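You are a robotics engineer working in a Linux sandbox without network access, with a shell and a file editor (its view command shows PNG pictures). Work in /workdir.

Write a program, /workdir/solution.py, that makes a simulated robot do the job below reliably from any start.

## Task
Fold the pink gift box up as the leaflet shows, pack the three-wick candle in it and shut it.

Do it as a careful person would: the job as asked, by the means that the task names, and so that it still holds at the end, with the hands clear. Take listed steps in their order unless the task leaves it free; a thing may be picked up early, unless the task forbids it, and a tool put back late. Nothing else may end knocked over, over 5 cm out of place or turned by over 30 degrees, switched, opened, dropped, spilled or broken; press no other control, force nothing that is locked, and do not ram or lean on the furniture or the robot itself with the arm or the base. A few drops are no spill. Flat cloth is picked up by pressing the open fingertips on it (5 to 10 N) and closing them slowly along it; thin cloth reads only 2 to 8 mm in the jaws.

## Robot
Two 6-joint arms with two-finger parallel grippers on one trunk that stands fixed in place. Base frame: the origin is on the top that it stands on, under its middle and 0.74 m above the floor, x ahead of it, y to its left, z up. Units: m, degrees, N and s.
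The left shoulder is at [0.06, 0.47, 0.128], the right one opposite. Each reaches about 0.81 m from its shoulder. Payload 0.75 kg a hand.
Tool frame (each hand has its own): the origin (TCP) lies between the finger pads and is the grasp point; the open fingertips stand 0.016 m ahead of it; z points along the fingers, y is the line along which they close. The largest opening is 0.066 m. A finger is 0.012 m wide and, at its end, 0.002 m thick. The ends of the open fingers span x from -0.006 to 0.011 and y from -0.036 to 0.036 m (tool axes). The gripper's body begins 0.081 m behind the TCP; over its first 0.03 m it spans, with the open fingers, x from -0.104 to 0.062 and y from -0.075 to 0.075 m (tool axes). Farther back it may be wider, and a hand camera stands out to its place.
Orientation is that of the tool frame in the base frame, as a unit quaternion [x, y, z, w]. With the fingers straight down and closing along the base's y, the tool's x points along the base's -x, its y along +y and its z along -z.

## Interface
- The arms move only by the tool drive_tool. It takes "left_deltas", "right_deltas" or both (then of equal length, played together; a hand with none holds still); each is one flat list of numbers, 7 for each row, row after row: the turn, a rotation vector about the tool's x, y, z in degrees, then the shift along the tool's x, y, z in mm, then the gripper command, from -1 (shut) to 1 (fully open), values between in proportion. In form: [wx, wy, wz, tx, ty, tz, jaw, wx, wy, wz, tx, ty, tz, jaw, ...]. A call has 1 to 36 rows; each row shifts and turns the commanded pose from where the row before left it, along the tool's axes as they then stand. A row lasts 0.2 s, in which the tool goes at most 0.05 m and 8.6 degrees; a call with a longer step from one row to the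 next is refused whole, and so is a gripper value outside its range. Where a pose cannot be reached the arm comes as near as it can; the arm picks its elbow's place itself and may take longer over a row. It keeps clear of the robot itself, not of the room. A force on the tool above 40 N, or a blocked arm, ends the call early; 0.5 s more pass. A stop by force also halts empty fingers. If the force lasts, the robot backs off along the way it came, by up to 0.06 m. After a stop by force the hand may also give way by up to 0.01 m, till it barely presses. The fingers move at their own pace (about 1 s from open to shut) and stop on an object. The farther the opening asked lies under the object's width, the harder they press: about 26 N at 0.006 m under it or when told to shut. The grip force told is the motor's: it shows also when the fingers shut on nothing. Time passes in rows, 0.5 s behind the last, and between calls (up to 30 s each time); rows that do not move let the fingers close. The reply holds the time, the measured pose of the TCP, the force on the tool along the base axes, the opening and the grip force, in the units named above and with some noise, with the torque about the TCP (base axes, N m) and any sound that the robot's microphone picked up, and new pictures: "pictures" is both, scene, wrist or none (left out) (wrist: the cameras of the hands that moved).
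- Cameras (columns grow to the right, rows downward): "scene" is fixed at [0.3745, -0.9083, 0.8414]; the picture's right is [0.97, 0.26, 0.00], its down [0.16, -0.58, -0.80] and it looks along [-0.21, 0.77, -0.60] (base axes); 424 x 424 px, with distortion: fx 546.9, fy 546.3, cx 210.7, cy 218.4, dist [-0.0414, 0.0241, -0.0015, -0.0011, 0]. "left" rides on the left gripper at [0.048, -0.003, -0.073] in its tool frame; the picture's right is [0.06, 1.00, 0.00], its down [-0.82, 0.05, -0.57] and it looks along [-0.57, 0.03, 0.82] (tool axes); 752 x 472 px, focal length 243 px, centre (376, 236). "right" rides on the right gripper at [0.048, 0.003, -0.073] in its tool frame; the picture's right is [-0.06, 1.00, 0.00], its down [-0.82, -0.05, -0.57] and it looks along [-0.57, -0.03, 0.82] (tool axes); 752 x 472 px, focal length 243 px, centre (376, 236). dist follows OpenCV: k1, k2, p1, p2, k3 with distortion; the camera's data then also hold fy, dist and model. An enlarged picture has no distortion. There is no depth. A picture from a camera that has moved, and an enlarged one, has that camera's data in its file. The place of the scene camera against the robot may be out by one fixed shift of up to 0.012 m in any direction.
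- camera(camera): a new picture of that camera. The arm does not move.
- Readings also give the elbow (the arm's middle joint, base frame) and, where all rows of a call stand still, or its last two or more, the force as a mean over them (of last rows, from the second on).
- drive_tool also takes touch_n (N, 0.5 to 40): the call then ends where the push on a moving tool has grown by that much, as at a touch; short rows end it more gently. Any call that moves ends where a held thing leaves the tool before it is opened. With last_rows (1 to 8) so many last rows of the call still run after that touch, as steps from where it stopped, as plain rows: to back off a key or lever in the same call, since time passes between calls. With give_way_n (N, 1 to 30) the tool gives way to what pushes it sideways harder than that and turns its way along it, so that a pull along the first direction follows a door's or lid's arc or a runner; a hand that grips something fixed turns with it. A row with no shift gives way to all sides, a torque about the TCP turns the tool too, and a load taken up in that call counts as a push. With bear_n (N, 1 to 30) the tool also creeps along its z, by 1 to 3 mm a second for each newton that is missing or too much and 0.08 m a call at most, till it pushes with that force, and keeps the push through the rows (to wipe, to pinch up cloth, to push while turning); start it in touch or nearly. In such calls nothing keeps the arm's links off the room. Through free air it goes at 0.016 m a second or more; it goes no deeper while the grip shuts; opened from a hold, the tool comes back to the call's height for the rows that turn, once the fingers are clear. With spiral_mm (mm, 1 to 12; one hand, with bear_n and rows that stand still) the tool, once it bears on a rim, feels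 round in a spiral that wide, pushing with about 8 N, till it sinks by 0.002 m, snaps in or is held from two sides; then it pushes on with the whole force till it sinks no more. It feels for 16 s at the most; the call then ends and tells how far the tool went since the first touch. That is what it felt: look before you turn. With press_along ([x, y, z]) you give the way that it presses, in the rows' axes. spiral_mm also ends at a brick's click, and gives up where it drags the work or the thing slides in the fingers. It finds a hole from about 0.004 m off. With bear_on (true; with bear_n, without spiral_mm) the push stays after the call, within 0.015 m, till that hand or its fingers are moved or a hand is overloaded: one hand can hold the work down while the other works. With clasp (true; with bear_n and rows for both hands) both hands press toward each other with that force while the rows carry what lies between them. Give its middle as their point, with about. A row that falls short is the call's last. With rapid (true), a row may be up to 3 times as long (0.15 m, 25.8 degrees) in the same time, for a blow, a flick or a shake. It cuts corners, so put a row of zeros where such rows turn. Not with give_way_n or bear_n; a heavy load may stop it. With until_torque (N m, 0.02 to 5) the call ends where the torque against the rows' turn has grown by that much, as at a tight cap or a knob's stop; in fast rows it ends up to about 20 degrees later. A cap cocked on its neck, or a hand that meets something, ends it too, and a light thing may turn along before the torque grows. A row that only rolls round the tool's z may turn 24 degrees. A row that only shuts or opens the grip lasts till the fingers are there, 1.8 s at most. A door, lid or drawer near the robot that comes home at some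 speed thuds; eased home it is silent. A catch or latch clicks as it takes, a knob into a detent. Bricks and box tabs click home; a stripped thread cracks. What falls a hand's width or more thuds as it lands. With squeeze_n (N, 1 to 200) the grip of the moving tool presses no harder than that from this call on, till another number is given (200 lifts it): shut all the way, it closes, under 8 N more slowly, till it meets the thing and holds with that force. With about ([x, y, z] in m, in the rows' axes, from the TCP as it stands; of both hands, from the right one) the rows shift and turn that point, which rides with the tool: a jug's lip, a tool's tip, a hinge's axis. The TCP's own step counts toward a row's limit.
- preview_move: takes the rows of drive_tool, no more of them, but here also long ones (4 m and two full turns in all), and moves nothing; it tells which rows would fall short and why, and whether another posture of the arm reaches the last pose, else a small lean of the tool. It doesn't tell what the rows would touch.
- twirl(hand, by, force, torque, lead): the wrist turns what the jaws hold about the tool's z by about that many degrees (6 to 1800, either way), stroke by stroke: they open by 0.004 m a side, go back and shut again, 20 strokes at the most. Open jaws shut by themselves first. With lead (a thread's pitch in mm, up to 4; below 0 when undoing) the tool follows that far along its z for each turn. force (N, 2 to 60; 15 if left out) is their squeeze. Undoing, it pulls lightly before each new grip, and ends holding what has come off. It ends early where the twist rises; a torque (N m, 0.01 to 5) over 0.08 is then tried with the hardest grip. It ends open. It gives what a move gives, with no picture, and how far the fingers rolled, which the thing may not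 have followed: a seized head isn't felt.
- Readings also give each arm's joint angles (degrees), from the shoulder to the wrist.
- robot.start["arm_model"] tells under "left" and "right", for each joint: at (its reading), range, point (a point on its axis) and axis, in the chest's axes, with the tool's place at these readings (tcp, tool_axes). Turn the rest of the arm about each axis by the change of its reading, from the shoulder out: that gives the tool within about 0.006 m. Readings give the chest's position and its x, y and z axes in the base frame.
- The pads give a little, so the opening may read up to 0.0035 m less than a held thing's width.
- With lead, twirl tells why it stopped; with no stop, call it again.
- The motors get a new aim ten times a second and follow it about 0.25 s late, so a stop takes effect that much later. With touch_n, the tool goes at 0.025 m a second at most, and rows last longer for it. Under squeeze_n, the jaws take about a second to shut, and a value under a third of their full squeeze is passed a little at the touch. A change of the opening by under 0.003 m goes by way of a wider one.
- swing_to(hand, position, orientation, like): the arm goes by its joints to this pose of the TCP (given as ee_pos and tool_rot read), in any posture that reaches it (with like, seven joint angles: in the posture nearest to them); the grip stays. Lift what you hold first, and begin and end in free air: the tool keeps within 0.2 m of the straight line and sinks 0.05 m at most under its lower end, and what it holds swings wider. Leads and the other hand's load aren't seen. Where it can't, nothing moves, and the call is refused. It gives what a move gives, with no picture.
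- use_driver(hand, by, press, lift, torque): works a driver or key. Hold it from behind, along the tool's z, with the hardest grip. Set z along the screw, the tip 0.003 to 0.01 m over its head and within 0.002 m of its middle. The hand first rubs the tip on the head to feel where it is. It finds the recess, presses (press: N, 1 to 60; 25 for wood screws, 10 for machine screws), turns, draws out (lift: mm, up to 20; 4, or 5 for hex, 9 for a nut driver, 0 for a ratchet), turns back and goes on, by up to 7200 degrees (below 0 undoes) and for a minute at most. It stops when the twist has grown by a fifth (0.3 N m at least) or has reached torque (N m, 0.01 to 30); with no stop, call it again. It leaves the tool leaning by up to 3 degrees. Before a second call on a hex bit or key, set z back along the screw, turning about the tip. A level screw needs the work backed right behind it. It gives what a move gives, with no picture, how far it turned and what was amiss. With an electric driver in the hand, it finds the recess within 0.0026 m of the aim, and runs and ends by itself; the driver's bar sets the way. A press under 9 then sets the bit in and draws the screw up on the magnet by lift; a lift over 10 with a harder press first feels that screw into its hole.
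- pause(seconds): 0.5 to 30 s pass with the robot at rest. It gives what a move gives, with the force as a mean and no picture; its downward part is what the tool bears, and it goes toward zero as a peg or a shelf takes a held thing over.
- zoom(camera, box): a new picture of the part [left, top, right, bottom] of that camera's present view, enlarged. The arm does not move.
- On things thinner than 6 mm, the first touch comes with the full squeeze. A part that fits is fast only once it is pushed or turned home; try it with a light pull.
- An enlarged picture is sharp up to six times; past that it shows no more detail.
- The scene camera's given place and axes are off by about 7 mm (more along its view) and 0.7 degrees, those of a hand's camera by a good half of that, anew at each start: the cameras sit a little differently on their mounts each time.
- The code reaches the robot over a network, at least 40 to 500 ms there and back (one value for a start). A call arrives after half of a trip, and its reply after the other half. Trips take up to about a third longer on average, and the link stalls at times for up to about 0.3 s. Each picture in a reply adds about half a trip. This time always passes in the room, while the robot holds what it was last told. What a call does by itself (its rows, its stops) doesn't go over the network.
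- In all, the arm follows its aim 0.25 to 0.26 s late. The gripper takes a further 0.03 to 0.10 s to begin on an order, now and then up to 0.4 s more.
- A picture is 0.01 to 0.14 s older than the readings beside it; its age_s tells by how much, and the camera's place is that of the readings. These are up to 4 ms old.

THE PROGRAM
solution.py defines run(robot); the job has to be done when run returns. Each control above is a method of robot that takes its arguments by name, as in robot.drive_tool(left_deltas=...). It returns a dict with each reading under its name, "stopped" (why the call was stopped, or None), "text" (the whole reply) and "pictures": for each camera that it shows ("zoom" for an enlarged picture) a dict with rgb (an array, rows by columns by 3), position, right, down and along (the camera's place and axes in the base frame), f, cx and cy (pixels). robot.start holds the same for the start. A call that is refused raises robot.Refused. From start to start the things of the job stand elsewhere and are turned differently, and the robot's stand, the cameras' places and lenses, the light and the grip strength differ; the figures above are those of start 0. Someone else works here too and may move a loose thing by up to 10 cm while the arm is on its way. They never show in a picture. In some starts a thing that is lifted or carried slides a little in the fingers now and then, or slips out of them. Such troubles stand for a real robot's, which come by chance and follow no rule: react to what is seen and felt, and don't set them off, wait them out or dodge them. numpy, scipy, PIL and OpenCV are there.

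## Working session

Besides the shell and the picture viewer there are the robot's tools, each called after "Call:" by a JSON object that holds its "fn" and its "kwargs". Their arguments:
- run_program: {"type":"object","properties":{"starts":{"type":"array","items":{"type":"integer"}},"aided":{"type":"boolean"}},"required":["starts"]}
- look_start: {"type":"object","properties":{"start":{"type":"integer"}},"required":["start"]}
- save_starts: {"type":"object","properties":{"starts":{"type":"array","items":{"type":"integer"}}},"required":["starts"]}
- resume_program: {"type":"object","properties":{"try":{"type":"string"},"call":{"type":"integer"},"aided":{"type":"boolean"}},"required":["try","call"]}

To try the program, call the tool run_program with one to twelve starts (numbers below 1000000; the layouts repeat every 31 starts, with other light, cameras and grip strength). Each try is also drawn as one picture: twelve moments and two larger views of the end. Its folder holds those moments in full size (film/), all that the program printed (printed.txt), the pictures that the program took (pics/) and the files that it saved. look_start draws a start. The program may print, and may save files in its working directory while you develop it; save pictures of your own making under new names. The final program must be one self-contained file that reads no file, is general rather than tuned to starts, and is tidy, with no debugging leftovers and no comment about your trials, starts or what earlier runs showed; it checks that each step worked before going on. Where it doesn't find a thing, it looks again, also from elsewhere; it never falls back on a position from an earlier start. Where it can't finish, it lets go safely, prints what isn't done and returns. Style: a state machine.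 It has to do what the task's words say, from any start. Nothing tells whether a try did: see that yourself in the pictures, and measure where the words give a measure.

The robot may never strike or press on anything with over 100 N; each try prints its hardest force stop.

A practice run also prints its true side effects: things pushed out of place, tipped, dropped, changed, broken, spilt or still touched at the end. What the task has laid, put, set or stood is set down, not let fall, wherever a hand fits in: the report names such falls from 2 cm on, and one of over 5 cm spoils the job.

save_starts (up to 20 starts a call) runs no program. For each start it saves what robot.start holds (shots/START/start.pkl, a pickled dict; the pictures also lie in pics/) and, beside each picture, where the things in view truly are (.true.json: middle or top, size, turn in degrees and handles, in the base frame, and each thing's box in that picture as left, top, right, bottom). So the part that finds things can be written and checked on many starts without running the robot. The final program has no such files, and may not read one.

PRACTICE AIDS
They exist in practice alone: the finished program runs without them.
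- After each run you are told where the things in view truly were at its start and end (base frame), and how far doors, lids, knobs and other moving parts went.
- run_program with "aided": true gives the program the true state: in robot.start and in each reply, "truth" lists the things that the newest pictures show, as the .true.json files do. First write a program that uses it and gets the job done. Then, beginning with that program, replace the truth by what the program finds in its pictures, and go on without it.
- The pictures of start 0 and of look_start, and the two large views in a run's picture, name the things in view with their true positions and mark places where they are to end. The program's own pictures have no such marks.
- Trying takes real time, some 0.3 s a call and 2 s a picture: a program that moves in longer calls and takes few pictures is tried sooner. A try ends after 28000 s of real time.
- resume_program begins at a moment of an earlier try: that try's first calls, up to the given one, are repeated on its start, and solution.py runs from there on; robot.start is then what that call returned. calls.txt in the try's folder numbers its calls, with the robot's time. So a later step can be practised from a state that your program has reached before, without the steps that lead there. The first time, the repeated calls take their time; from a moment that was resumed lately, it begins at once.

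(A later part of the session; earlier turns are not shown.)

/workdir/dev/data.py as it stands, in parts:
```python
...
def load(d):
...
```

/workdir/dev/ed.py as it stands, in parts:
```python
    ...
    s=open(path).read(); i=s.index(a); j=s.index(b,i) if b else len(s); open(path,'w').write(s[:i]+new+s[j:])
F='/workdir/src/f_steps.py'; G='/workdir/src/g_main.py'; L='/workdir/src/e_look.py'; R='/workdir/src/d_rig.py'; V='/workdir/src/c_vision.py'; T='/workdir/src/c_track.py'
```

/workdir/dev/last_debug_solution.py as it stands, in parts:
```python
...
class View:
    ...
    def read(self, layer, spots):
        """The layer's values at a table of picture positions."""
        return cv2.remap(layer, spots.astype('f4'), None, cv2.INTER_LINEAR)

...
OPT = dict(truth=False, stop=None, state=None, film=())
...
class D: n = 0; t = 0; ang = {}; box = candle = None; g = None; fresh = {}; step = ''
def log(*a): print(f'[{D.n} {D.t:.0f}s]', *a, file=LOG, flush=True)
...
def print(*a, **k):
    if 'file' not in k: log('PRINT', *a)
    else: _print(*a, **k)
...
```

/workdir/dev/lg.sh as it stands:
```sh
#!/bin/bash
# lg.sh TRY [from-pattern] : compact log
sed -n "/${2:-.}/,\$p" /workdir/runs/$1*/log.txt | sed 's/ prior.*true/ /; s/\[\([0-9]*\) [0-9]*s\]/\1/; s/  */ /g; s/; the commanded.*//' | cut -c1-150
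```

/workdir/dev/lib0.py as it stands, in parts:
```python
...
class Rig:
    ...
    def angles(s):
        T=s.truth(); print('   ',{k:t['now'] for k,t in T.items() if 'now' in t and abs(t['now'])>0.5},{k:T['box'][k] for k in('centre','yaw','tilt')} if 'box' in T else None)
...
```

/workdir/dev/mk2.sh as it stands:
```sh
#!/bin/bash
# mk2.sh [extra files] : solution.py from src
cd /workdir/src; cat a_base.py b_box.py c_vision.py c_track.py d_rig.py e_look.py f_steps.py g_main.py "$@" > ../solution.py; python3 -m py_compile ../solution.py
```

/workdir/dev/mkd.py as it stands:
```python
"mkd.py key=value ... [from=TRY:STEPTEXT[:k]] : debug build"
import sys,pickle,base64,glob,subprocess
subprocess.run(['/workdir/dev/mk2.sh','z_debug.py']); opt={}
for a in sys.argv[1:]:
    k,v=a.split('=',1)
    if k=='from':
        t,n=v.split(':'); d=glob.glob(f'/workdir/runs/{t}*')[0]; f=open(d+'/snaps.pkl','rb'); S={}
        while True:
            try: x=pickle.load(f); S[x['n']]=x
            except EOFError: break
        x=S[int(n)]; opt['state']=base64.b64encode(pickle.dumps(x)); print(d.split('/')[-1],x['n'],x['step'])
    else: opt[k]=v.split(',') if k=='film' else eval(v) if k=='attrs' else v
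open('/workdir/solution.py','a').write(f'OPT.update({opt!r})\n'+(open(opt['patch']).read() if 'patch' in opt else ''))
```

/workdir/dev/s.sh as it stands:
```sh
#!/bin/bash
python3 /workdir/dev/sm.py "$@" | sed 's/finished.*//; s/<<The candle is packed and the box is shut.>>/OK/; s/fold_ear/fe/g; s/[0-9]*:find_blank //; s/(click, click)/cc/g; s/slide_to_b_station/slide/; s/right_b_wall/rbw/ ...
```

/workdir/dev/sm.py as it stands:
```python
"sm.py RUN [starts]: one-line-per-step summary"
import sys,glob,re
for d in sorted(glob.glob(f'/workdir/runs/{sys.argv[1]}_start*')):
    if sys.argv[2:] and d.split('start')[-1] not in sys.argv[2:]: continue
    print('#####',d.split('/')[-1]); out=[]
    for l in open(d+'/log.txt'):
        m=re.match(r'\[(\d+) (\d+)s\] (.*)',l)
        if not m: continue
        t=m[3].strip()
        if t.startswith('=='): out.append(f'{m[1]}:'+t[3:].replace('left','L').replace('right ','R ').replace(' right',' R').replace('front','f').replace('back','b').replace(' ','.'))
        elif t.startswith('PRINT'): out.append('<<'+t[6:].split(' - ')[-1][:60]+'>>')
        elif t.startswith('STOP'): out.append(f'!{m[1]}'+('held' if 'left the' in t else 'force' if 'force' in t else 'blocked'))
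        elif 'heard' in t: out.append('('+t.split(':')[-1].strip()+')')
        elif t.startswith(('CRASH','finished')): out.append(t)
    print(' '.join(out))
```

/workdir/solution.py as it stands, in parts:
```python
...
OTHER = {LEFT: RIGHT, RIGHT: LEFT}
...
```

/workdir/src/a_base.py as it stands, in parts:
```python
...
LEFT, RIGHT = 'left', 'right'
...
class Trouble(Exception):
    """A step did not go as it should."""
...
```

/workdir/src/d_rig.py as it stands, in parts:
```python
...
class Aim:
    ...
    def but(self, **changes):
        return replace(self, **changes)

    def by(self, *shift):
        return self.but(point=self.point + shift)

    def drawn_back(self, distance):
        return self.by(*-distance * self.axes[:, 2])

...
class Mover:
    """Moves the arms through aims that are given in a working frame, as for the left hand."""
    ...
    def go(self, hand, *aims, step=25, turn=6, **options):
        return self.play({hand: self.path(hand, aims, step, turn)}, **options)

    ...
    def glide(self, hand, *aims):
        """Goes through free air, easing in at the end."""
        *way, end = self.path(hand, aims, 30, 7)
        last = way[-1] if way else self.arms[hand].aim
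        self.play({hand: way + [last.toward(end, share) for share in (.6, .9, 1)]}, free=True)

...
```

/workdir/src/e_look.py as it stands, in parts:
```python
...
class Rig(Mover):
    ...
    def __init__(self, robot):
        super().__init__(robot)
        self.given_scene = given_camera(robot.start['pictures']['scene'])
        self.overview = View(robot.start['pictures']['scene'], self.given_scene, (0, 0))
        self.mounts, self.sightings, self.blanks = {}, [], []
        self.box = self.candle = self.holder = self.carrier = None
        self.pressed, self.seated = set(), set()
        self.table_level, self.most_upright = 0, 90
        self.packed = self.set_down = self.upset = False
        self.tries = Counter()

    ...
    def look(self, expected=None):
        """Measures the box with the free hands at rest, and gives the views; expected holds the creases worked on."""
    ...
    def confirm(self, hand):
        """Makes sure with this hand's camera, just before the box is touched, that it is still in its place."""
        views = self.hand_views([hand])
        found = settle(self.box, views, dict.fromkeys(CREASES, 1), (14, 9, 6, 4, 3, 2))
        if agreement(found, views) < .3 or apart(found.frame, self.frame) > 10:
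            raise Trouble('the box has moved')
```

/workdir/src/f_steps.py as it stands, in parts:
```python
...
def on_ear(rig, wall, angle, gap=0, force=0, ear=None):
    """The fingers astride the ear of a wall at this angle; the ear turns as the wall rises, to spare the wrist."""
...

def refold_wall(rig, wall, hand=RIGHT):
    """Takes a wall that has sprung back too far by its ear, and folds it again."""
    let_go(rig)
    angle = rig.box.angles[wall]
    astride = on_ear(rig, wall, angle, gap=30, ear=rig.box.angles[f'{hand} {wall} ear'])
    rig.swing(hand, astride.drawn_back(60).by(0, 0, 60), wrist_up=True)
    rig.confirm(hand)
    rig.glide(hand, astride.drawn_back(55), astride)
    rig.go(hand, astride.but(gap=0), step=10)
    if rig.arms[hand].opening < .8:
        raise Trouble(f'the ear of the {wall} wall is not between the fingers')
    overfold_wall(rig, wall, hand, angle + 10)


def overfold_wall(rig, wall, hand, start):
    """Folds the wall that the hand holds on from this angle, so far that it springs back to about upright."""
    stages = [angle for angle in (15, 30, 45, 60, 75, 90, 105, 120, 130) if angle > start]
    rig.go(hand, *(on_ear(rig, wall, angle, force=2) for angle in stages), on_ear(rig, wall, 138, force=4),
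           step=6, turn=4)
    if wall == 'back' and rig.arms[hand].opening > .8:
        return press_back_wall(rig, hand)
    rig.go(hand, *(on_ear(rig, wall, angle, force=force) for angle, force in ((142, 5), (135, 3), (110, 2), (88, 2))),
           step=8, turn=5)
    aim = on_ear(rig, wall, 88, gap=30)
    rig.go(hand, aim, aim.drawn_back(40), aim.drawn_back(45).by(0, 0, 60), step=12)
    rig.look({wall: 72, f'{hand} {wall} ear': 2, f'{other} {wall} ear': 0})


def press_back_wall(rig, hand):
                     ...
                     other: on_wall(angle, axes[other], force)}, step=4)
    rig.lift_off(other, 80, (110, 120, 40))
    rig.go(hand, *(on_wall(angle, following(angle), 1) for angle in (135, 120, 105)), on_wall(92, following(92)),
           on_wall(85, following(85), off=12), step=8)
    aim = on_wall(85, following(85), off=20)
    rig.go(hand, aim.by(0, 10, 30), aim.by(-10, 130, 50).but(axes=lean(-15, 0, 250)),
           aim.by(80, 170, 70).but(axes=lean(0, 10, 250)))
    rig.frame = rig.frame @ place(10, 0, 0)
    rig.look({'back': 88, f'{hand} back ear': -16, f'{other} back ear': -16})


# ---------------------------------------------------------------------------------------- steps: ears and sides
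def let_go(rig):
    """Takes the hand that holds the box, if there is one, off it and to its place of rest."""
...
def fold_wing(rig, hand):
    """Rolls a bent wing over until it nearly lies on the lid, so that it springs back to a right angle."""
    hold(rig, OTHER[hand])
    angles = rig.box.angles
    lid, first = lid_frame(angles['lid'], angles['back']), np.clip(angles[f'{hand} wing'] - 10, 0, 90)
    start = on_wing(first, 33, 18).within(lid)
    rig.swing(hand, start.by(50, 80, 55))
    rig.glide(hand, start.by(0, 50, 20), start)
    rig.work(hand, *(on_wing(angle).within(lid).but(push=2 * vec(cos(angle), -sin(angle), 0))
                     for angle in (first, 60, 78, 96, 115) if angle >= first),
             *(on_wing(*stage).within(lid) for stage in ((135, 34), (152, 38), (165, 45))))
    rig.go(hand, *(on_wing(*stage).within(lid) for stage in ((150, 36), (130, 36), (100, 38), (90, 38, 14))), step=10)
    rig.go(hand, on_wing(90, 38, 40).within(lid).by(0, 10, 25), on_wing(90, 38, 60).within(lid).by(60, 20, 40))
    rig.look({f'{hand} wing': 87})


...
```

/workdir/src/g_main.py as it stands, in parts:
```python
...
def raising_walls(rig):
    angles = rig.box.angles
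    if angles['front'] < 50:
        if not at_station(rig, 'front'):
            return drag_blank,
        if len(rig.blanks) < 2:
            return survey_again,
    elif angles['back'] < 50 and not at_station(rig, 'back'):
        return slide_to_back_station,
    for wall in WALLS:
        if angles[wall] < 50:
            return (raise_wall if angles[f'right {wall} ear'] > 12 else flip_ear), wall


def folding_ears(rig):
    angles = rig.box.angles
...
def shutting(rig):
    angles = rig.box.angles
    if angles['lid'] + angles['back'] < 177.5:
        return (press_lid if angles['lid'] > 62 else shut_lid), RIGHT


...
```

```bash
cd /workdir && python3 - <<'E'
p='src/f_steps.py'; s=open(p).read()
a=s.index('def refold_wall'); b=s.index('def overfold_wall')
s=s[:a]+'''def refold_back_wall(rig, hand=RIGHT):
    """Takes a back wall that has sprung back too far by its ear, and folds it again."""
    let_go(rig)
    angle = rig.box.angles['back']
    astride = on_ear(rig, 'back', angle, gap=30, ear=rig.box.angles[f'{hand} back ear'])
    rig.swing(hand, astride.drawn_back(60).by(0, 0, 60), wrist_up=True)
    rig.confirm(hand)
    rig.glide(hand, astride.drawn_back(55), astride)
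    rig.go(hand, astride.but(gap=0), step=10)
    if rig.arms[hand].opening < .8:
        raise Trouble('the ear of the back wall is not between the fingers')
    overfold_wall(rig, 'back', hand, angle + 10)


'''+s[b:]
s=s.replace('''    rig.look({'back': 88, f'{hand} back ear': -16, f'{other} back ear': -16})
''','''    rig.look({'back': 88, f'{hand} back ear': -16, f'{other} back ear': -16})
    rig.back_stands = rig.box.angles['back'] > 84
''',1)
open(p,'w').write(s)
p='src/e_look.py'; s=open(p).read()
s=s.replace("self.packed = self.set_down = self.upset = False","self.back_stands = self.packed = self.set_down = self.upset = False")
open(p,'w').write(s)
p='src/g_main.py'; s=open(p).read()
s=s.replace('''    angles = rig.box.angles
    if angles['front'] < 50:
''','''    angles = rig.box.angles
    back_leans = not rig.back_stands and rig.tries[refold_back_wall,] < 2
    if angles['front'] < 50:
''',1)
s=s.replace("elif angles['back'] < 50 and not at_station","elif (angles['back'] < 50 or back_leans) and not at_station")
s=s.replace('''else flip_ear), wall
''','''else flip_ear), wall
    if back_leans:
        return refold_back_wall,
''',1)
s=s.replace("if angles['lid'] + angles['back'] < 177.5:","if angles['lid'] + angles['back'] < (177 if rig.tries[press_lid, RIGHT] else 179):")
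open(p,'w').write(s)
E
# what the tracker read for the back wall after press_back_wall in earlier runs
grep -h -A3 'press_back_wall:12[34][0-9]* .*| r g66' runs/{094,098,102,103}_*/log.txt | grep -o 'saw.*bac=[0-9]*' | grep -o 'bac=[0-9]*' | sort | uniq -c
cat > dev/p_refuse.py <<'E'
_sw = Mover.swing
def swing(g, hand, aim, wrist_up=False):
    if sys._getframe(1).f_code.co_name == 'press_back_wall' and hand == RIGHT and not hasattr(D, 'once') and D.n > 0 and not OPT['state']:
        D.once = 1; raise Trouble('TEST: swing fails')
    return _sw(g, hand, aim, wrist_up)
Mover.swing = swing
_sfh = Mover.swing_from_here
def swing_from_here(g, *a):
    try: return _sfh(g, *a)
    except Refusal as r: log('REFUSED', r); raise
Mover.swing_from_here = swing_from_here
E
python3 dev/mkd.py from=103_start202:128 stop=fold_ear patch=dev/p_refuse.py "attrs={'back_stands':False}"
```

```text
      1 bac=13
      1 bac=85
      1 bac=87
      5 bac=88
      4 bac=89
      1 bac=99
103_start202 128 raise_wall back
```

Call:
{"fn": "resume_program", "kwargs": {"try": "103_start202", "call": 128, "aided": true}}

```text
start 202: the program ran to its end; ended at 294 s after 31 calls; force stops 0; side effects: none; picture: runs/104_start202/film.png
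truly, at the start (base frame, m): pink gift box middle [0.121, -0.088, 0.002], turned 85.0 degrees; three-wick candle middle [0.193, 0.256, 0.017], turned 3.0 degrees; pink gift box inside top [0.117, -0.088, 0.003], turned 85.0 degrees; pink gift box front wall middle [0.201, -0.095, 0.002], turned to 0.0 degrees (shut 90.0, open 0.0); pink gift box left front ear middle [0.19, -0.203, 0.002], turned to -0.0 degrees (shut 90.0, open 0.0); pink gift box right front ear middle [0.21, 0.013, 0.002], turned to -0.0 degrees (shut 90.0, open 0.0); pink gift box left outer wall middle [0.111, -0.202, 0.002], turned to -0.0 degrees (shut 90.0, open 0.0); pink gift box left wall top middle [0.108, -0.232, 0.002], turned to 0.0 degrees (shut 90.0, open 0.0); pink gift box right inner wall middle [0.137, 0.085, 0.002], turned to 0.0 degrees (shut 90.0, open 0.0); pink gift box left inner wall middle [0.105, -0.261, 0.002], turned to 0.0 degrees (shut 90.0, open 0.0); pink gift box right wall top middle [0.134, 0.056, 0.002], turned to 0.0 degrees (shut 90.0, open 0.0); pink gift box right outer wall middle [0.132, 0.027, 0.002], turned to -0.0 degrees (shut 90.0, open 0.0); pink gift box back wall middle [0.041, -0.081, 0.002], turned to -0.0 degrees (shut 90.0, open 0.0); pink gift box left back ear middle [0.032, -0.189, 0.002], turned to 0.0 degrees (shut 90.0, open 0.0); pink gift box right back ear middle [0.052, 0.027, 0.002], turned to 0.0 degrees (shut 90.0, open 0.0); pink gift box lid middle [-0.038, -0.073, 0.002], turned to -0.0 degrees (shut 90.0, open 0.0)
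truly, at the end (base frame, m): pink gift box middle [0.226, -0.037, 0.002], turned 138.0 degrees; three-wick candle middle [0.031, 0.25, 0.017], turned -150.0 degrees; pink gift box inside top [0.224, -0.04, 0.003], turned 138.0 degrees; pink gift box left lid wing middle [0.26, -0.143, 0.108], turned to 0.8 degrees (shut 90.0, open 0.0); pink gift box tuck flap middle [0.188, -0.08, 0.182], turned to -0.0 degrees (shut 90.0, open 0.0); pink gift box left back ear middle [0.265, -0.155, 0.026], turned to -17.7 degrees (shut 90.0, open 0.0); pink gift box lid middle [0.189, -0.079, 0.107], turned to 0.5 degrees (shut 90.0, open 0.0); pink gift box left wall top middle [0.334, -0.134, 0.002], turned to 0.7 degrees (shut 90.0, open 0.0); pink gift box left outer wall middle [0.312, -0.114, 0.002], turned to 0.2 degrees (shut 90.0, open 0.0); pink gift box right front ear middle [0.187, 0.082, 0.025], turned to -1.1 degrees (shut 90.0, open 0.0); pink gift box back wall middle [0.19, -0.078, 0.028], turned to 88.5 degrees (shut 90.0, open 0.0); pink gift box left inner wall middle [0.356, -0.154, 0.002], turned to -0.0 degrees (shut 90.0, open 0.0); pink gift box left front ear middle [0.348, -0.064, 0.026], turned to 2.2 degrees (shut 90.0, open 0.0); pink gift box front wall middle [0.268, 0.009, 0.026], turned to 71.2 degrees (shut 90.0, open 0.0); pink gift box right lid wing middle [0.117, -0.015, 0.108], turned to 0.2 degrees (shut 90.0, open 0.0); pink gift box right wall top middle [0.118, 0.06, 0.002], turned to 0.6 degrees (shut 90.0, open 0.0)
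truly, parts that move: pink gift box front wall turns from 90 (shut) to 0 (open) degrees: 0 at the start, 0 to 137.3 on the way, 71.2 at the end; pink gift box left front ear turns from 90 (shut) to 0 (open) degrees: -0 at the start, -26.1 to 47.4 on the way, 2.2 at the end; pink gift box right front ear turns from 90 (shut) to 0 (open) degrees: -0 at the start, -2.1 to 0.1 on the way, -1.1 at the end; pink gift box left outer wall turns from 90 (shut) to 0 (open) degrees: -0 at the start, -0.1 to 1.2 on the way, 0.2 at the end; pink gift box left wall top turns from 90 (shut) to 0 (open) degrees: 0 at the start, 0 to 0.8 on the way, 0.7 at the end; pink gift box right inner wall turns from 90 (shut) to 0 (open) degrees: 0 at the start, 0 to 0 on the way, -0 at the end; pink gift box left inner wall turns from 90 (shut) to 0 (open) degrees: 0 at the start, 0 to 0 on the way, -0 at the end; pink gift box right wall top turns from 90 (shut) to 0 (open) degrees: 0 at the start, 0 to 1.1 on the way, 0.6 at the end
```

```bash
cd /workdir && grep -c REFUSED runs/104_*/log.txt; dev/lg.sh 104_start202 'press_back_wall' | head -12; python3 - <<'E'
import glob,pickle
for d in sorted(sum([glob.glob(f'/workdir/runs/{r}_*') for r in ('094','096','098','102','103','104')],[])):
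    try: f=open(d+'/rec.pkl','rb')
    except: continue
    while 1:
        try: r=pickle.load(f)
        except Exception: break
        if r['kind']=='track' and r['step']=='raise_wall back' and r['found']: print(d[-12:],round(r['found'][1]['back'],1),r['ang']['back'],end=' | ')
E
python3 dev/mkd.py stop=pack_candle patch=dev/p_refuse.py
```

```text
0
142 . press_back_wall:1259 | l g0 e[-1,-1,1] F[0,12,1]
143 . press_back_wall:1260 | l g0 e[-3,1,0] F[0,-15,5]
144 . press_back_wall:1262 Rbear=-9 | r g24 e[1,1,-4] F[-2,0,-7]
146 . press_back_wall:1264 | r g0 e[-2,-1,-2] F[2,-1,5]
147 . press_back_wall:1266 bac=144 Rbear=-15 Lbear=-13 | l g0 e[-6,2,2] F[-2,-6,16] | r g0 e[-6,3,-2] F[-3,-3,14]
148 . press_back_wall:1266 bac=149 Rbear=-25 Lbear=-24 | l g0 e[-7,3,5] F[0,-12,19] | r g0 e[-9,3,1] F[-11,-12,22]
149 . press_back_wall:1266 bac=147 Rbear=-29 Lbear=-29 box[218.0, -48.0, 44.0] | l g0 e[-3,3,2] F[-2,8,3] | r g0 e[-2,2,-2] F[8,8,0]
150 . press_back_wall:1266 bac=152 Rbear=-36 Lbear=-35 | l g0 e[-5,3,7] F[-1,-6,25] | r g0 e[-6,2,3] F[-9,-10,23]
151 . press_back_wall:1266 bac=148 Rbear=-37 Lbear=-37 | l g0 e[-2,4,0] F[0,6,-1] | r g0 e[-3,2,-5] F[6,9,-4]
152 . press_back_wall:1268 bac=146 Rbear=-30 Lbear=-31 | l g0 e[0,1,-7] F[1,-2,-8]
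153 . press_back_wall:1268 Rbear=-25 Lbear=-26 | l g0 e[-1,1,-2] F[1,-10,1]
154 . press_back_wall:1269 bac=88 Rbear=-18 Lbear=-19 box[226.0, -37.0, 48.0] | r g0 e[0,-1,1] F[4,11,-4]
094_start103 87.9 87.4 | 094_start110 98.7 86.2 | 094_start112 86.9 86.8 | 094_start115 87.8 87.6 | 094_start122 86.8 86.6 | 094_start123 88.6 88.4 | /094_start93 85.3 85.0 | /094_start94 88.8 88.5 | /094_start95 90.3 90.0 | /094_start96 88.7 88.7 | /094_start97 87.3 86.7 | /094_start98 88.4 88.2 | /096_start93 87.6 87.4 | 098_start122 87.9 87.7 | /098_start95 90.1 90.1 | 102_start216 88.4 88.5 | 102_start230 88.6 87.8 | 103_start204 88.8 88.7 | 103_start230 88.3 87.5 | 104_start202 88.4 88.5 | 
```

Call:
{"fn": "run_program", "kwargs": {"starts": [231,233,236], "aided": true}}

```text
start 231: the program ran to its end; ended at 207 s after 106 calls; force stops 0; side effects: none; picture: runs/105_start231/film.png
truly, at the start (base frame, m): pink gift box middle [0.252, 0.057, 0.002], turned 97.0 degrees; three-wick candle middle [0.1, 0.235, 0.017], turned 116.0 degrees; pink gift box inside top [0.248, 0.056, 0.003], turned 97.0 degrees; pink gift box left outer wall middle [0.266, -0.057, 0.002], turned to -0.0 degrees (shut 90.0, open 0.0); pink gift box left front ear middle [0.344, -0.041, 0.002], turned to -0.0 degrees (shut 90.0, open 0.0); pink gift box front wall middle [0.331, 0.067, 0.002], turned to 0.0 degrees (shut 90.0, open 0.0); pink gift box left wall top middle [0.27, -0.087, 0.002], turned to 0.0 degrees (shut 90.0, open 0.0); pink gift box left inner wall middle [0.273, -0.116, 0.002], turned to 0.0 degrees (shut 90.0, open 0.0); pink gift box left back ear middle [0.187, -0.06, 0.002], turned to 0.0 degrees (shut 90.0, open 0.0); pink gift box back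 wall middle [0.172, 0.047, 0.002], turned to -0.0 degrees (shut 90.0, open 0.0); pink gift box right front ear middle [0.317, 0.174, 0.002], turned to -0.0 degrees (shut 90.0, open 0.0); pink gift box right outer wall middle [0.237, 0.171, 0.002], turned to -0.0 degrees (shut 90.0, open 0.0); pink gift box left lid wing middle [0.104, -0.058, 0.002], turned to 0.0 degrees (shut 90.0, open 0.0); pink gift box right back ear middle [0.16, 0.155, 0.002], turned to 0.0 degrees (shut 90.0, open 0.0); pink gift box lid middle [0.094, 0.037, 0.002], turned to -0.0 degrees (shut 90.0, open 0.0); pink gift box right wall top middle [0.234, 0.201, 0.002], turned to 0.0 degrees (shut 90.0, open 0.0)
truly, at the end (base frame, m): pink gift box middle [0.168, -0.005, 0.002], turned 99.0 degrees; three-wick candle middle [0.028, 0.25, 0.017], turned 30.0 degrees; pink gift box inside top [0.164, -0.005, 0.003], turned 99.0 degrees; pink gift box left front ear middle [0.246, -0.102, 0.026], turned to 2.6 degrees (shut 90.0, open 0.0); pink gift box left wall top middle [0.192, -0.148, 0.002], turned to 0.9 degrees (shut 90.0, open 0.0); pink gift box left inner wall middle [0.196, -0.177, 0.003], turned to -0.0 degrees (shut 90.0, open 0.0); pink gift box left outer wall middle [0.187, -0.118, 0.002], turned to 0.7 degrees (shut 90.0, open 0.0); pink gift box right front ear middle [0.212, 0.112, 0.025], turned to -1.2 degrees (shut 90.0, open 0.0); pink gift box right inner wall middle [0.14, 0.167, 0.002], turned to -0.1 degrees (shut 90.0, open 0.0); pink gift box right wall top middle [0.144, 0.138, 0.002], turned to 0.5 degrees (shut 90.0, open 0.0); pink gift box right outer wall middle [0.149, 0.109, 0.002], turned to 0.1 degrees (shut 90.0, open 0.0); pink gift box front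 wall middle [0.229, 0.005, 0.026], turned to 72.0 degrees (shut 90.0, open 0.0); pink gift box left back ear middle [0.107, -0.125, 0.002], turned to 1.2 degrees (shut 90.0, open 0.0); pink gift box right back ear middle [0.072, 0.089, 0.002], turned to 0.1 degrees (shut 90.0, open 0.0); pink gift box back wall middle [0.088, -0.018, 0.002], turned to -0.0 degrees (shut 90.0, open 0.0); pink gift box left lid wing middle [0.025, -0.126, 0.002], turned to 0.9 degrees (shut 90.0, open 0.0)
truly, parts that move: pink gift box left outer wall turns from 90 (shut) to 0 (open) degrees: -0 at the start, -0.1 to 1.1 on the way, 0.7 at the end; pink gift box left front ear turns from 90 (shut) to 0 (open) degrees: -0 at the start, -25.9 to 48.3 on the way, 2.6 at the end; pink gift box front wall turns from 90 (shut) to 0 (open) degrees: 0 at the start, 0 to 137.3 on the way, 72 at the end; pink gift box left wall top turns from 90 (shut) to 0 (open) degrees: 0 at the start, 0 to 1.1 on the way, 0.9 at the end; pink gift box left inner wall turns from 90 (shut) to 0 (open) degrees: 0 at the start, 0 to 0 on the way, -0 at the end; pink gift box left back ear turns from 90 (shut) to 0 (open) degrees: 0 at the start, 0 to 1.2 on the way, 1.2 at the end; pink gift box back wall turns from 90 (shut) to 0 (open) degrees: -0 at the start, -0.1 to 0.1 on the way, -0 at the end; pink gift box right front ear turns from 90 (shut) to 0 (open) degrees: -0 at the start, -1.6 to 0.5 on the way, -1.2 at the end

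start 233: the program ran to its end; ended at 194 s after 105 calls; force stops 0; side effects: none; picture: runs/105_start233/film.png
truly, at the start (base frame, m): pink gift box middle [0.121, -0.088, 0.002], turned 85.0 degrees; three-wick candle middle [0.193, 0.256, 0.017], turned 3.0 degrees; pink gift box inside top [0.117, -0.088, 0.003], turned 85.0 degrees; pink gift box left front ear middle [0.19, -0.203, 0.002], turned to -0.0 degrees (shut 90.0, open 0.0); pink gift box front wall middle [0.201, -0.095, 0.002], turned to 0.0 degrees (shut 90.0, open 0.0); pink gift box right front ear middle [0.21, 0.013, 0.002], turned to -0.0 degrees (shut 90.0, open 0.0); pink gift box left outer wall middle [0.111, -0.202, 0.002], turned to -0.0 degrees (shut 90.0, open 0.0); pink gift box left wall top middle [0.108, -0.232, 0.002], turned to 0.0 degrees (shut 90.0, open 0.0); pink gift box right inner wall middle [0.137, 0.085, 0.002], turned to 0.0 degrees (shut 90.0, open 0.0); pink gift box left inner wall middle [0.105, -0.261, 0.002], turned to 0.0 degrees (shut 90.0, open 0.0); pink gift box right wall top middle [0.134, 0.056, 0.002], turned to 0.0 degrees (shut 90.0, open 0.0); pink gift box right outer wall middle [0.132, 0.027, 0.002], turned to -0.0 degrees (shut 90.0, open 0.0); pink gift box left back ear middle [0.032, -0.189, 0.002], turned to 0.0 degrees (shut 90.0, open 0.0); pink gift box back wall middle [0.041, -0.081, 0.002], turned to -0.0 degrees (shut 90.0, open 0.0)
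truly, at the end (base frame, m): pink gift box middle [0.164, -0.012, 0.002], turned 99.0 degrees; three-wick candle middle [0.031, 0.249, 0.017], turned -150.0 degrees; pink gift box inside top [0.16, -0.013, 0.003], turned 99.0 degrees; pink gift box left front ear middle [0.24, -0.11, 0.026], turned to 2.1 degrees (shut 90.0, open 0.0); pink gift box left wall top middle [0.185, -0.155, 0.002], turned to 0.6 degrees (shut 90.0, open 0.0); pink gift box left inner wall middle [0.19, -0.184, 0.003], turned to -0.0 degrees (shut 90.0, open 0.0); pink gift box left outer wall middle [0.181, -0.126, 0.002], turned to 0.8 degrees (shut 90.0, open 0.0); pink gift box right front ear middle [0.209, 0.104, 0.025], turned to -1.2 degrees (shut 90.0, open 0.0); pink gift box right inner wall middle [0.138, 0.16, 0.002], turned to -0.0 degrees (shut 90.0, open 0.0); pink gift box right wall top middle [0.142, 0.131, 0.002], turned to 0.7 degrees (shut 90.0, open 0.0); pink gift box right outer wall middle [0.146, 0.102, 0.002], turned to -0.1 degrees (shut 90.0, open 0.0); pink gift box front wall middle [0.225, -0.003, 0.026], turned to 71.9 degrees (shut 90.0, open 0.0); pink gift box left back ear middle [0.102, -0.131, 0.002], turned to 1.0 degrees (shut 90.0, open 0.0); pink gift box right back ear middle [0.069, 0.083, 0.002], turned to 0.1 degrees (shut 90.0, open 0.0); pink gift box back wall middle [0.084, -0.024, 0.002], turned to -0.0 degrees (shut 90.0, open 0.0); pink gift box left lid wing middle [0.019, -0.131, 0.002], turned to 0.8 degrees (shut 90.0, open 0.0)
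truly, parts that move: pink gift box left front ear turns from 90 (shut) to 0 (open) degrees: -0 at the start, -25.8 to 51.6 on the way, 2.1 at the end; pink gift box front wall turns from 90 (shut) to 0 (open) degrees: 0 at the start, 0 to 137.8 on the way, 71.9 at the end; pink gift box right front ear turns from 90 (shut) to 0 (open) degrees: -0 at the start, -2.1 to 0.1 on the way, -1.2 at the end; pink gift box left outer wall turns from 90 (shut) to 0 (open) degrees: -0 at the start, -0.1 to 1.1 on the way, 0.8 at the end; pink gift box left wall top turns from 90 (shut) to 0 (open) degrees: 0 at the start, 0 to 0.7 on the way, 0.6 at the end; pink gift box right inner wall turns from 90 (shut) to 0 (open) degrees: 0 at the start, 0 to 0 on the way, -0 at the end; pink gift box left inner wall turns from 90 (shut) to 0 (open) degrees: 0 at the start, 0 to 0 on the way, -0 at the end; pink gift box right wall top turns from 90 (shut) to 0 (open) degrees: 0 at the start, 0 to 1.2 on the way, 0.7 at the end

start 236: the program ran to its end; ended at 192 s after 109 calls; force stops 0; side effects: none; picture: runs/105_start236/film.png
truly, at the start (base frame, m): pink gift box middle [0.162, -0.088, 0.002], turned 67.0 degrees; pink gift box inside top [0.159, -0.086, 0.003], turned 67.0 degrees; pink gift box front wall middle [0.236, -0.118, 0.002], turned to 0.0 degrees (shut 90.0, open 0.0); pink gift box left front ear middle [0.194, -0.218, 0.002], turned to -0.0 degrees (shut 90.0, open 0.0); pink gift box right front ear middle [0.277, -0.018, 0.002], turned to -0.0 degrees (shut 90.0, open 0.0); pink gift box right inner wall middle [0.229, 0.073, 0.002], turned to 0.0 degrees (shut 90.0, open 0.0); pink gift box right wall top middle [0.218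, 0.046, 0.002], turned to 0.0 degrees (shut 90.0, open 0.0); pink gift box right outer wall middle [0.207, 0.019, 0.002], turned to -0.0 degrees (shut 90.0, open 0.0); pink gift box left outer wall middle [0.118, -0.194, 0.002], turned to -0.0 degrees (shut 90.0, open 0.0); pink gift box left wall top middle [0.107, -0.221, 0.002], turned to 0.0 degrees (shut 90.0, open 0.0); pink gift box right back ear middle [0.131, 0.043, 0.002], turned to 0.0 degrees (shut 90.0, open 0.0); pink gift box left inner wall middle [0.095, -0.248, 0.002], turned to 0.0 degrees (shut 90.0, open 0.0); pink gift box back wall middle [0.088, -0.057, 0.002], turned to -0.0 degrees (shut 90.0, open 0.0); pink gift box left back ear middle [0.048, -0.157, 0.002], turned to 0.0 degrees (shut 90.0, open 0.0); pink gift box right lid wing middle [0.051, 0.063, 0.002], turned to 0.0 degrees (shut 90.0, open 0.0); pink gift box lid middle [0.015, -0.026, 0.002], turned to -0.0 degrees (shut 90.0, open 0.0)
truly, at the end (base frame, m): pink gift box middle [0.17, -0.014, 0.002], turned 96.0 degrees; three-wick candle middle [0.03, 0.252, 0.017], turned 31.0 degrees; pink gift box inside top [0.166, -0.014, 0.003], turned 96.0 degrees; pink gift box left front ear middle [0.242, -0.115, 0.026], turned to 2.4 degrees (shut 90.0, open 0.0); pink gift box left wall top middle [0.185, -0.158, 0.002], turned to 0.9 degrees (shut 90.0, open 0.0); pink gift box left inner wall middle [0.188, -0.187, 0.003], turned to -0.0 degrees (shut 90.0, open 0.0); pink gift box left outer wall middle [0.182, -0.128, 0.002], turned to 0.6 degrees (shut 90.0, open 0.0); pink gift box right front ear middle [0.221, 0.1, 0.025], turned to -1.2 degrees (shut 90.0, open 0.0); pink gift box right inner wall middle [0.152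, 0.159, 0.002], turned to -0.0 degrees (shut 90.0, open 0.0); pink gift box right wall top middle [0.155, 0.13, 0.002], turned to 0.6 degrees (shut 90.0, open 0.0); pink gift box right outer wall middle [0.158, 0.1, 0.002], turned to 0.1 degrees (shut 90.0, open 0.0); pink gift box front wall middle [0.232, -0.007, 0.026], turned to 71.5 degrees (shut 90.0, open 0.0); pink gift box left back ear middle [0.103, -0.13, 0.002], turned to 0.7 degrees (shut 90.0, open 0.0); pink gift box right back ear middle [0.08, 0.086, 0.002], turned to 0.1 degrees (shut 90.0, open 0.0); pink gift box back wall middle [0.09, -0.022, 0.002], turned to -0.0 degrees (shut 90.0, open 0.0); pink gift box left lid wing middle [0.021, -0.126, 0.002], turned to 0.6 degrees (shut 90.0, open 0.0)
truly, parts that move: pink gift box front wall turns from 90 (shut) to 0 (open) degrees: 0 at the start, 0 to 137.3 on the way, 71.5 at the end; pink gift box left front ear turns from 90 (shut) to 0 (open) degrees: -0 at the start, -25.9 to 47.7 on the way, 2.4 at the end; pink gift box right front ear turns from 90 (shut) to 0 (open) degrees: -0 at the start, -1.7 to 0.1 on the way, -1.2 at the end; pink gift box right inner wall turns from 90 (shut) to 0 (open) degrees: 0 at the start, 0 to 0 on the way, -0 at the end; pink gift box right wall top turns from 90 (shut) to 0 (open) degrees: 0 at the start, 0 to 0.9 on the way, 0.6 at the end; pink gift box right outer wall turns from 90 (shut) to 0 (open) degrees: -0 at the start, -0.1 to 0.2 on the way, 0.1 at the end; pink gift box left outer wall turns from 90 (shut) to 0 (open) degrees: -0 at the start, -0.1 to 0.7 on the way, 0.6 at the end; pink gift box left wall top turns from 90 (shut) to 0 (open) degrees: 0 at the start, 0 to 1.1 on the way,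 0.9 at the end
```

```bash
cd /workdir && tail -n 14 runs/105_start231/log.txt | cut -c1-200; sed -n '/^def raising_walls/,/^def folding_ears/p' src/g_main.py
```

```text
    try: _run(robot)
         ~~~~^^^^^^^
  File "solution.py", line 2073, in run
    action(rig, *arguments)
    ~~~~~~^^^^^^^^^^^^^^^^^
  File "solution.py", line 1215, in raise_wall
    overfold_wall(rig, wall, hand, 0)
    ~~~~~~~~~~~~~^^^^^^^^^^^^^^^^^^^^
  File "solution.py", line 1243, in overfold_wall
    rig.look({wall: 72, f'{hand} {wall} ear': 2, f'{other} {wall} ear': 0})
                                                    ^^^^^
NameError: name 'other' is not defined. Did you mean: 'iter'?

[106 206s] finished fro=72
def raising_walls(rig):
    angles = rig.box.angles
    back_leans = not rig.back_stands and rig.tries[refold_back_wall,] < 2
    if angles['front'] < 50:
        if not at_station(rig, 'front'):
            return drag_blank,
        if len(rig.blanks) < 2:
            return survey_again,
    elif (angles['back'] < 50 or back_leans) and not at_station(rig, 'back'):
        return slide_to_back_station,
    for wall in WALLS:
        if angles[wall] < 50:
            return (raise_wall if angles[f'right {wall} ear'] > 12 else flip_ear), wall
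    if back_leans:
        return refold_back_wall,


def folding_ears(rig):
```

```bash
cd /workdir && python3 - <<'E'
p='src/f_steps.py'; s=open(p).read()
s=s.replace("rig.look({wall: 72, f'{hand} {wall} ear': 2, f'{other} {wall} ear': 0})","rig.look({wall: 72, f'{hand} {wall} ear': 2, f'{OTHER[hand]} {wall} ear': 0})")
open(p,'w').write(s)
E
cat > dev/names.py <<'E'
"undefined / unused global names, long lines"
import symtable,builtins,re
src=open('/workdir/solution.py').read().split('# ==DEBUG==')[0]; top=symtable.symtable(src,'s','exec')
defined={s.get_name() for s in top.get_symbols() if s.is_assigned() or s.is_imported() or s.is_namespace()}; used=set()
def walk(t):
    for s in t.get_symbols():
        if s.is_referenced() and s.is_global():
            used.add(s.get_name())
            if s.get_name() not in defined and not hasattr(builtins,s.get_name()): print('UNDEFINED',s.get_name(),'in',t.get_name())
    for c in t.get_children(): walk(c)
walk(top)
un=[n for n in defined-used-{'run'} if len(re.findall(rf'\b{re.escape(n)}\b',src))<2]
if un: print('UNUSED',un)
for i,l in enumerate(src.split('\n')):
    if len(l)>120: print('LONG',i+1,l[:60])
E
echo 'python3 /workdir/dev/names.py' >> dev/mk2.sh
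python3 dev/mkd.py stop=pack_candle patch=dev/p_refuse.py
```

```text
(no output)
```

Call:
{"fn": "run_program", "kwargs": {"starts": [231,233], "aided": true}}

```text
start 231: the program ran to its end; ended at 768 s after 346 calls; force stops 0; side effects: gift mailer front is still touched; picture: runs/106_start231/film.png
truly, at the start (base frame, m): pink gift box middle [0.252, 0.057, 0.002], turned 97.0 degrees; three-wick candle middle [0.1, 0.235, 0.017], turned 116.0 degrees; pink gift box inside top [0.248, 0.056, 0.003], turned 97.0 degrees; pink gift box left outer wall middle [0.266, -0.057, 0.002], turned to -0.0 degrees (shut 90.0, open 0.0); pink gift box left front ear middle [0.344, -0.041, 0.002], turned to -0.0 degrees (shut 90.0, open 0.0); pink gift box front wall middle [0.331, 0.067, 0.002], turned to 0.0 degrees (shut 90.0, open 0.0); pink gift box left wall top middle [0.27, -0.087, 0.002], turned to 0.0 degrees (shut 90.0, open 0.0); pink gift box left inner wall middle [0.273, -0.116, 0.002], turned to 0.0 degrees (shut 90.0, open 0.0); pink gift box left back ear middle [0.187, -0.06, 0.002], turned to 0.0 degrees (shut 90.0, open 0.0); pink gift box back wall middle [0.172, 0.047, 0.002], turned to -0.0 degrees (shut 90.0, open 0.0); pink gift box right front ear middle [0.317, 0.174, 0.002], turned to -0.0 degrees (shut 90.0, open 0.0); pink gift box right outer wall middle [0.237, 0.171, 0.002], turned to -0.0 degrees (shut 90.0, open 0.0); pink gift box left lid wing middle [0.104, -0.058, 0.002], turned to 0.0 degrees (shut 90.0, open 0.0); pink gift box right back ear middle [0.16, 0.155, 0.002], turned to 0.0 degrees (shut 90.0, open 0.0); pink gift box lid middle [0.094, 0.037, 0.002], turned to -0.0 degrees (shut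 90.0, open 0.0); pink gift box right wall top middle [0.234, 0.201, 0.002], turned to 0.0 degrees (shut 90.0, open 0.0)
truly, at the end (base frame, m): pink gift box middle [0.218, -0.005, 0.002], turned 91.0 degrees; three-wick candle middle [0.027, 0.246, 0.017], turned 31.0 degrees; pink gift box inside top [0.214, -0.005, 0.003], turned 91.0 degrees; pink gift box left front ear middle [0.25, -0.089, 0.027], turned to 89.5 degrees (shut 90.0, open 0.0); pink gift box front wall middle [0.272, -0.004, 0.028], turned to 89.4 degrees (shut 90.0, open 0.0); pink gift box left inner wall middle [0.219, -0.086, 0.028], turned to 88.6 degrees (shut 90.0, open 0.0); pink gift box left wall top middle [0.219, -0.09, 0.055], turned to 90.6 degrees (shut 90.0, open 0.0); pink gift box left outer wall middle [0.219, -0.093, 0.028], turned to 89.4 degrees (shut 90.0, open 0.0); pink gift box left back ear middle [0.187, -0.09, 0.028], turned to 89.4 degrees (shut 90.0, open 0.0); pink gift box back wall middle [0.162, -0.006, 0.028], turned to 86.5 degrees (shut 90.0, open 0.0); pink gift box lid middle [0.158, -0.006, 0.107], turned to 0.4 degrees (shut 90.0, open 0.0); pink gift box left lid wing middle [0.16, -0.102, 0.108], turned to 0.5 degrees (shut 90.0, open 0.0); pink gift box right wall top middle [0.216, 0.081, 0.055], turned to 89.7 degrees (shut 90.0, open 0.0); pink gift box right outer wall middle [0.216, 0.084, 0.028], turned to 89.4 degrees (shut 90.0, open 0.0); pink gift box right lid wing middle [0.156, 0.091, 0.108], turned to 0.9 degrees (shut 90.0, open 0.0); pink gift box tuck flap middle [0.154, -0.006, 0.182], turned to 0.0 degrees (shut 90.0, open 0.0)
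truly, parts that move: pink gift box left outer wall turns from 90 (shut) to 0 (open) degrees: -0 at the start, -0.1 to 90.5 on the way, 89.4 at the end; pink gift box left front ear turns from 90 (shut) to 0 (open) degrees: -0 at the start, -25.8 to 166.3 on the way, 89.5 at the end; pink gift box front wall turns from 90 (shut) to 0 (open) degrees: 0 at the start, -0.1 to 136.9 on the way, 89.4 at the end; pink gift box left wall top turns from 90 (shut) to 0 (open) degrees: 0 at the start, 0 to 98.4 on the way, 90.6 at the end; pink gift box left inner wall turns from 90 (shut) to 0 (open) degrees: 0 at the start, 0 to 108.8 on the way, 88.6 at the end; pink gift box left back ear turns from 90 (shut) to 0 (open) degrees: 0 at the start, -34.7 to 159.5 on the way, 89.4 at the end; pink gift box back wall turns from 90 (shut) to 0 (open) degrees: -0 at the start, -0 to 152 on the way, 86.5 at the end; pink gift box right front ear turns from 90 (shut) to 0 (open) degrees: -0 at the start, -1.5 to 169.3 on the way, 89.5 at the end

start 233: the program ran to its end; ended at 707 s after 343 calls; force stops 0; side effects: gift mailer front is still touched; picture: runs/106_start233/film.png
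truly, at the start (base frame, m): pink gift box middle [0.121, -0.088, 0.002], turned 85.0 degrees; three-wick candle middle [0.193, 0.256, 0.017], turned 3.0 degrees; pink gift box inside top [0.117, -0.088, 0.003], turned 85.0 degrees; pink gift box left front ear middle [0.19, -0.203, 0.002], turned to -0.0 degrees (shut 90.0, open 0.0); pink gift box front wall middle [0.201, -0.095, 0.002], turned to 0.0 degrees (shut 90.0, open 0.0); pink gift box right front ear middle [0.21, 0.013, 0.002], turned to -0.0 degrees (shut 90.0, open 0.0); pink gift box left outer wall middle [0.111, -0.202, 0.002], turned to -0.0 degrees (shut 90.0, open 0.0); pink gift box left wall top middle [0.108, -0.232, 0.002], turned to 0.0 degrees (shut 90.0, open 0.0); pink gift box right inner wall middle [0.137, 0.085, 0.002], turned to 0.0 degrees (shut 90.0, open 0.0); pink gift box left inner wall middle [0.105, -0.261, 0.002], turned to 0.0 degrees (shut 90.0, open 0.0); pink gift box right wall top middle [0.134, 0.056, 0.002], turned to 0.0 degrees (shut 90.0, open 0.0); pink gift box right outer wall middle [0.132, 0.027, 0.002], turned to -0.0 degrees (shut 90.0, open 0.0); pink gift box left back ear middle [0.032, -0.189, 0.002], turned to 0.0 degrees (shut 90.0, open 0.0); pink gift box back wall middle [0.041, -0.081, 0.002], turned to -0.0 degrees (shut 90.0, open 0.0)
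truly, at the end (base frame, m): pink gift box middle [0.218, -0.008, 0.002], turned 90.0 degrees; three-wick candle middle [0.03, 0.249, 0.017], turned -150.0 degrees; pink gift box inside top [0.214, -0.008, 0.003], turned 90.0 degrees; pink gift box left front ear middle [0.248, -0.093, 0.027], turned to 89.5 degrees (shut 90.0, open 0.0); pink gift box front wall middle [0.272, -0.008, 0.028], turned to 90.0 degrees (shut 90.0, open 0.0); pink gift box left inner wall middle [0.218, -0.089, 0.029], turned to 89.5 degrees (shut 90.0, open 0.0); pink gift box left wall top middle [0.218, -0.093, 0.055], turned to 89.7 degrees (shut 90.0, open 0.0); pink gift box left outer wall middle [0.218, -0.097, 0.028], turned to 89.4 degrees (shut 90.0, open 0.0); pink gift box left back ear middle [0.185, -0.093, 0.028], turned to 89.4 degrees (shut 90.0, open 0.0); pink gift box back wall middle [0.162, -0.008, 0.028], turned to 85.9 degrees (shut 90.0, open 0.0); pink gift box lid middle [0.156, -0.008, 0.107], turned to 0.4 degrees (shut 90.0, open 0.0); pink gift box right inner wall middle [0.217, 0.073, 0.029], turned to 91.1 degrees (shut 90.0, open 0.0); pink gift box left lid wing middle [0.157, -0.104, 0.108], turned to 0.4 degrees (shut 90.0, open 0.0); pink gift box right wall top middle [0.218, 0.077, 0.055], turned to 88.2 degrees (shut 90.0, open 0.0); pink gift box right outer wall middle [0.217, 0.08, 0.028], turned to 89.4 degrees (shut 90.0, open 0.0); pink gift box right lid wing middle [0.157, 0.088, 0.108], turned to 0.9 degrees (shut 90.0, open 0.0)
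truly, parts that move: pink gift box left front ear turns from 90 (shut) to 0 (open) degrees: -0 at the start, -25.9 to 165.4 on the way, 89.5 at the end; pink gift box front wall turns from 90 (shut) to 0 (open) degrees: 0 at the start, 0 to 137.2 on the way, 90 at the end; pink gift box right front ear turns from 90 (shut) to 0 (open) degrees: -0 at the start, -2 to 165.7 on the way, 89.5 at the end; pink gift box left outer wall turns from 90 (shut) to 0 (open) degrees: -0 at the start, -0.1 to 90.5 on the way, 89.4 at the end; pink gift box left wall top turns from 90 (shut) to 0 (open) degrees: 0 at the start, 0 to 98.6 on the way, 89.7 at the end; pink gift box right inner wall turns from 90 (shut) to 0 (open) degrees: 0 at the start, -0.1 to 110 on the way, 91.1 at the end; pink gift box left inner wall turns from 90 (shut) to 0 (open) degrees: 0 at the start, -0.1 to 101.6 on the way, 89.5 at the end; pink gift box right wall top turns from 90 (shut) to 0 (open) degrees: 0 at the start, 0 to 98.3 on the way, 88.2 at the end
```

```bash
cd /workdir && dev/s.sh 106; dev/lg.sh 106_start231 'PRINT' | sed '/== fold_ear/q' | grep -v 'press_back_wall\|hold:' | cut -c1-130 | head -50
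```

```text
##### 106_start231
17:find 22:park 43:drag 56:survey 69:flip_ear.f 84:raise_wall.f 102:slide 114:flip_ear.b 137:raise_wall.b <<raise_wall: TEST: swing fails>> 153:recover 161:slide_to_b_station 173:refold_b_wall 197:fe.L.b 213:fe.L.f 221:fe.R.b 239:fe.R.f 247:rbw.R 255:raise.R 266:rbw.R 274:roll.R !280held !281held cc 290:seat.R 300:raise.L 321:roll.L !328held cc 336:seat.L 346:pack OK 
##### 106_start233
17:find 22:drag 35:park 56:survey 69:flip_ear.f 83:raise_wall.f 101:slide 113:flip_ear.b 135:raise_wall.b <<raise_wall: TEST: swing fails>> 151:recover 159:slide_to_b_station 171:refold_b_wall 195:fe.L.b 211:fe.L.f 219:fe.R.b 237:fe.R.f 245:rbw.R 253:raise.R 264:rbw.R 272:roll.R !279held cc 287:seat.R 297:raise.L 318:roll.L !324held cc 333:seat.L 343:pack OK 
153 PRINT raise_wall: TEST: swing fails
153 == recover
154 . back_away:1928 Rbear=-4 bac=105 Lbear=-1 box[243.0, -23.0, 38.0] | l g20 e[-1,2,-3] F[0,-13,0]
155 . back_away:1929 box[263.0, 15.0, 12.0] | l g20 e[-2,1,0] F[2,-9,0]
157 . back_away:1928 | r g44 e[0,1,-1] F[-3,-1,-5]
158 . back_away:1929 | r g44 e[1,1,-2] F[-13,-5,-3]
160 . recover:1938 | l g66 e[0,2,-2] F[-1,2,-6] | r g66 e[0,1,-3] F[5,4,-3]
161 track 3 [263.0, 15.0, 12.0] cpu 28.2 agree 0.72 
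 saw bac=79 lid=2 Lwin=-1 Rbear=-3 | off 
161 == slide_to_back_station
163 confirm 0.71 apart 0.7
169 track 2 [221.0, -48.0, 48.0] cpu 0.4 agree 0.73 
 saw fro=89 bac=77 | off 
170 . let_go:1287 fro=72 box[216.0, -50.0, 48.0] | r g31 e[0,-1,-2] F[-14,-12,-3]
172 . slide_to_back_station:1318 | l g66 e[-1,1,2] F[1,0,-1] | r g66 e[0,1,-3] F[3,4,-4]
173 track 3 [216.0, -50.0, 48.0] cpu 0.5 agree 0.71 
 saw fro=72 | off 
173 == refold_back_wall
175 . refold_back_wall:1224 | r g66 e[-2,-1,-1] F[-6,-1,-2]
175 confirm 0.64 apart 6.2
176 . refold_back_wall:1225 | r g30 e[0,2,0] F[3,1,4]
177 . refold_back_wall:1226 | r g2 e[0,-1,-2] F[1,0,5]
178 . overfold_wall:1235 Rbear=-26 bac=137 box[218.0, -53.0, 48.0] | r g2 e[0,3,-1] F[-9,-5,11]
197 track 3 [225.0, -38.0, 50.0] cpu 1.6 agree 0.75 
 saw bac=89 Lbear=-21 Rbear=-19 | off 
197 == fold_ear left back
```

```bash
cd /workdir && dev/mk2.sh && grep -c DEBUG solution.py; wc -l solution.py; cp solution.py sol_107.py; rm -rf src_107; cp -r src src_107; cat dev/ends.py; df -h /workdir | tail -1
```

```text
0
2078 solution.py
"ends.py RUN : for each start, the hand camera before the lid is shut, and at the end"
import sys,glob
from PIL import Image, ImageDraw
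ds=sorted(glob.glob(f'/workdir/runs/{sys.argv[1]}_*')); W=212
im=Image.new('RGB',(W*6,W*((len(ds)+2)//3)))
for k,d in enumerate(ds):
    z=sorted(glob.glob(d+'/pics/*_right.png'))
    for j,f in enumerate((z[-2],z[-1])):
        a=Image.open(f).convert('RGB').crop((300,50,540,290)).resize((W,W)); ImageDraw.Draw(a).text((2,2),d[-3:]+' '+f.split('/')[-1][:3],fill=(255,255,0))
        im.paste(a,((k%3*2+j)*W,k//3*W))
im.save('/workdir/pics/ends.png')
/dev/vda        252G  2.4G   79G   3% /
```

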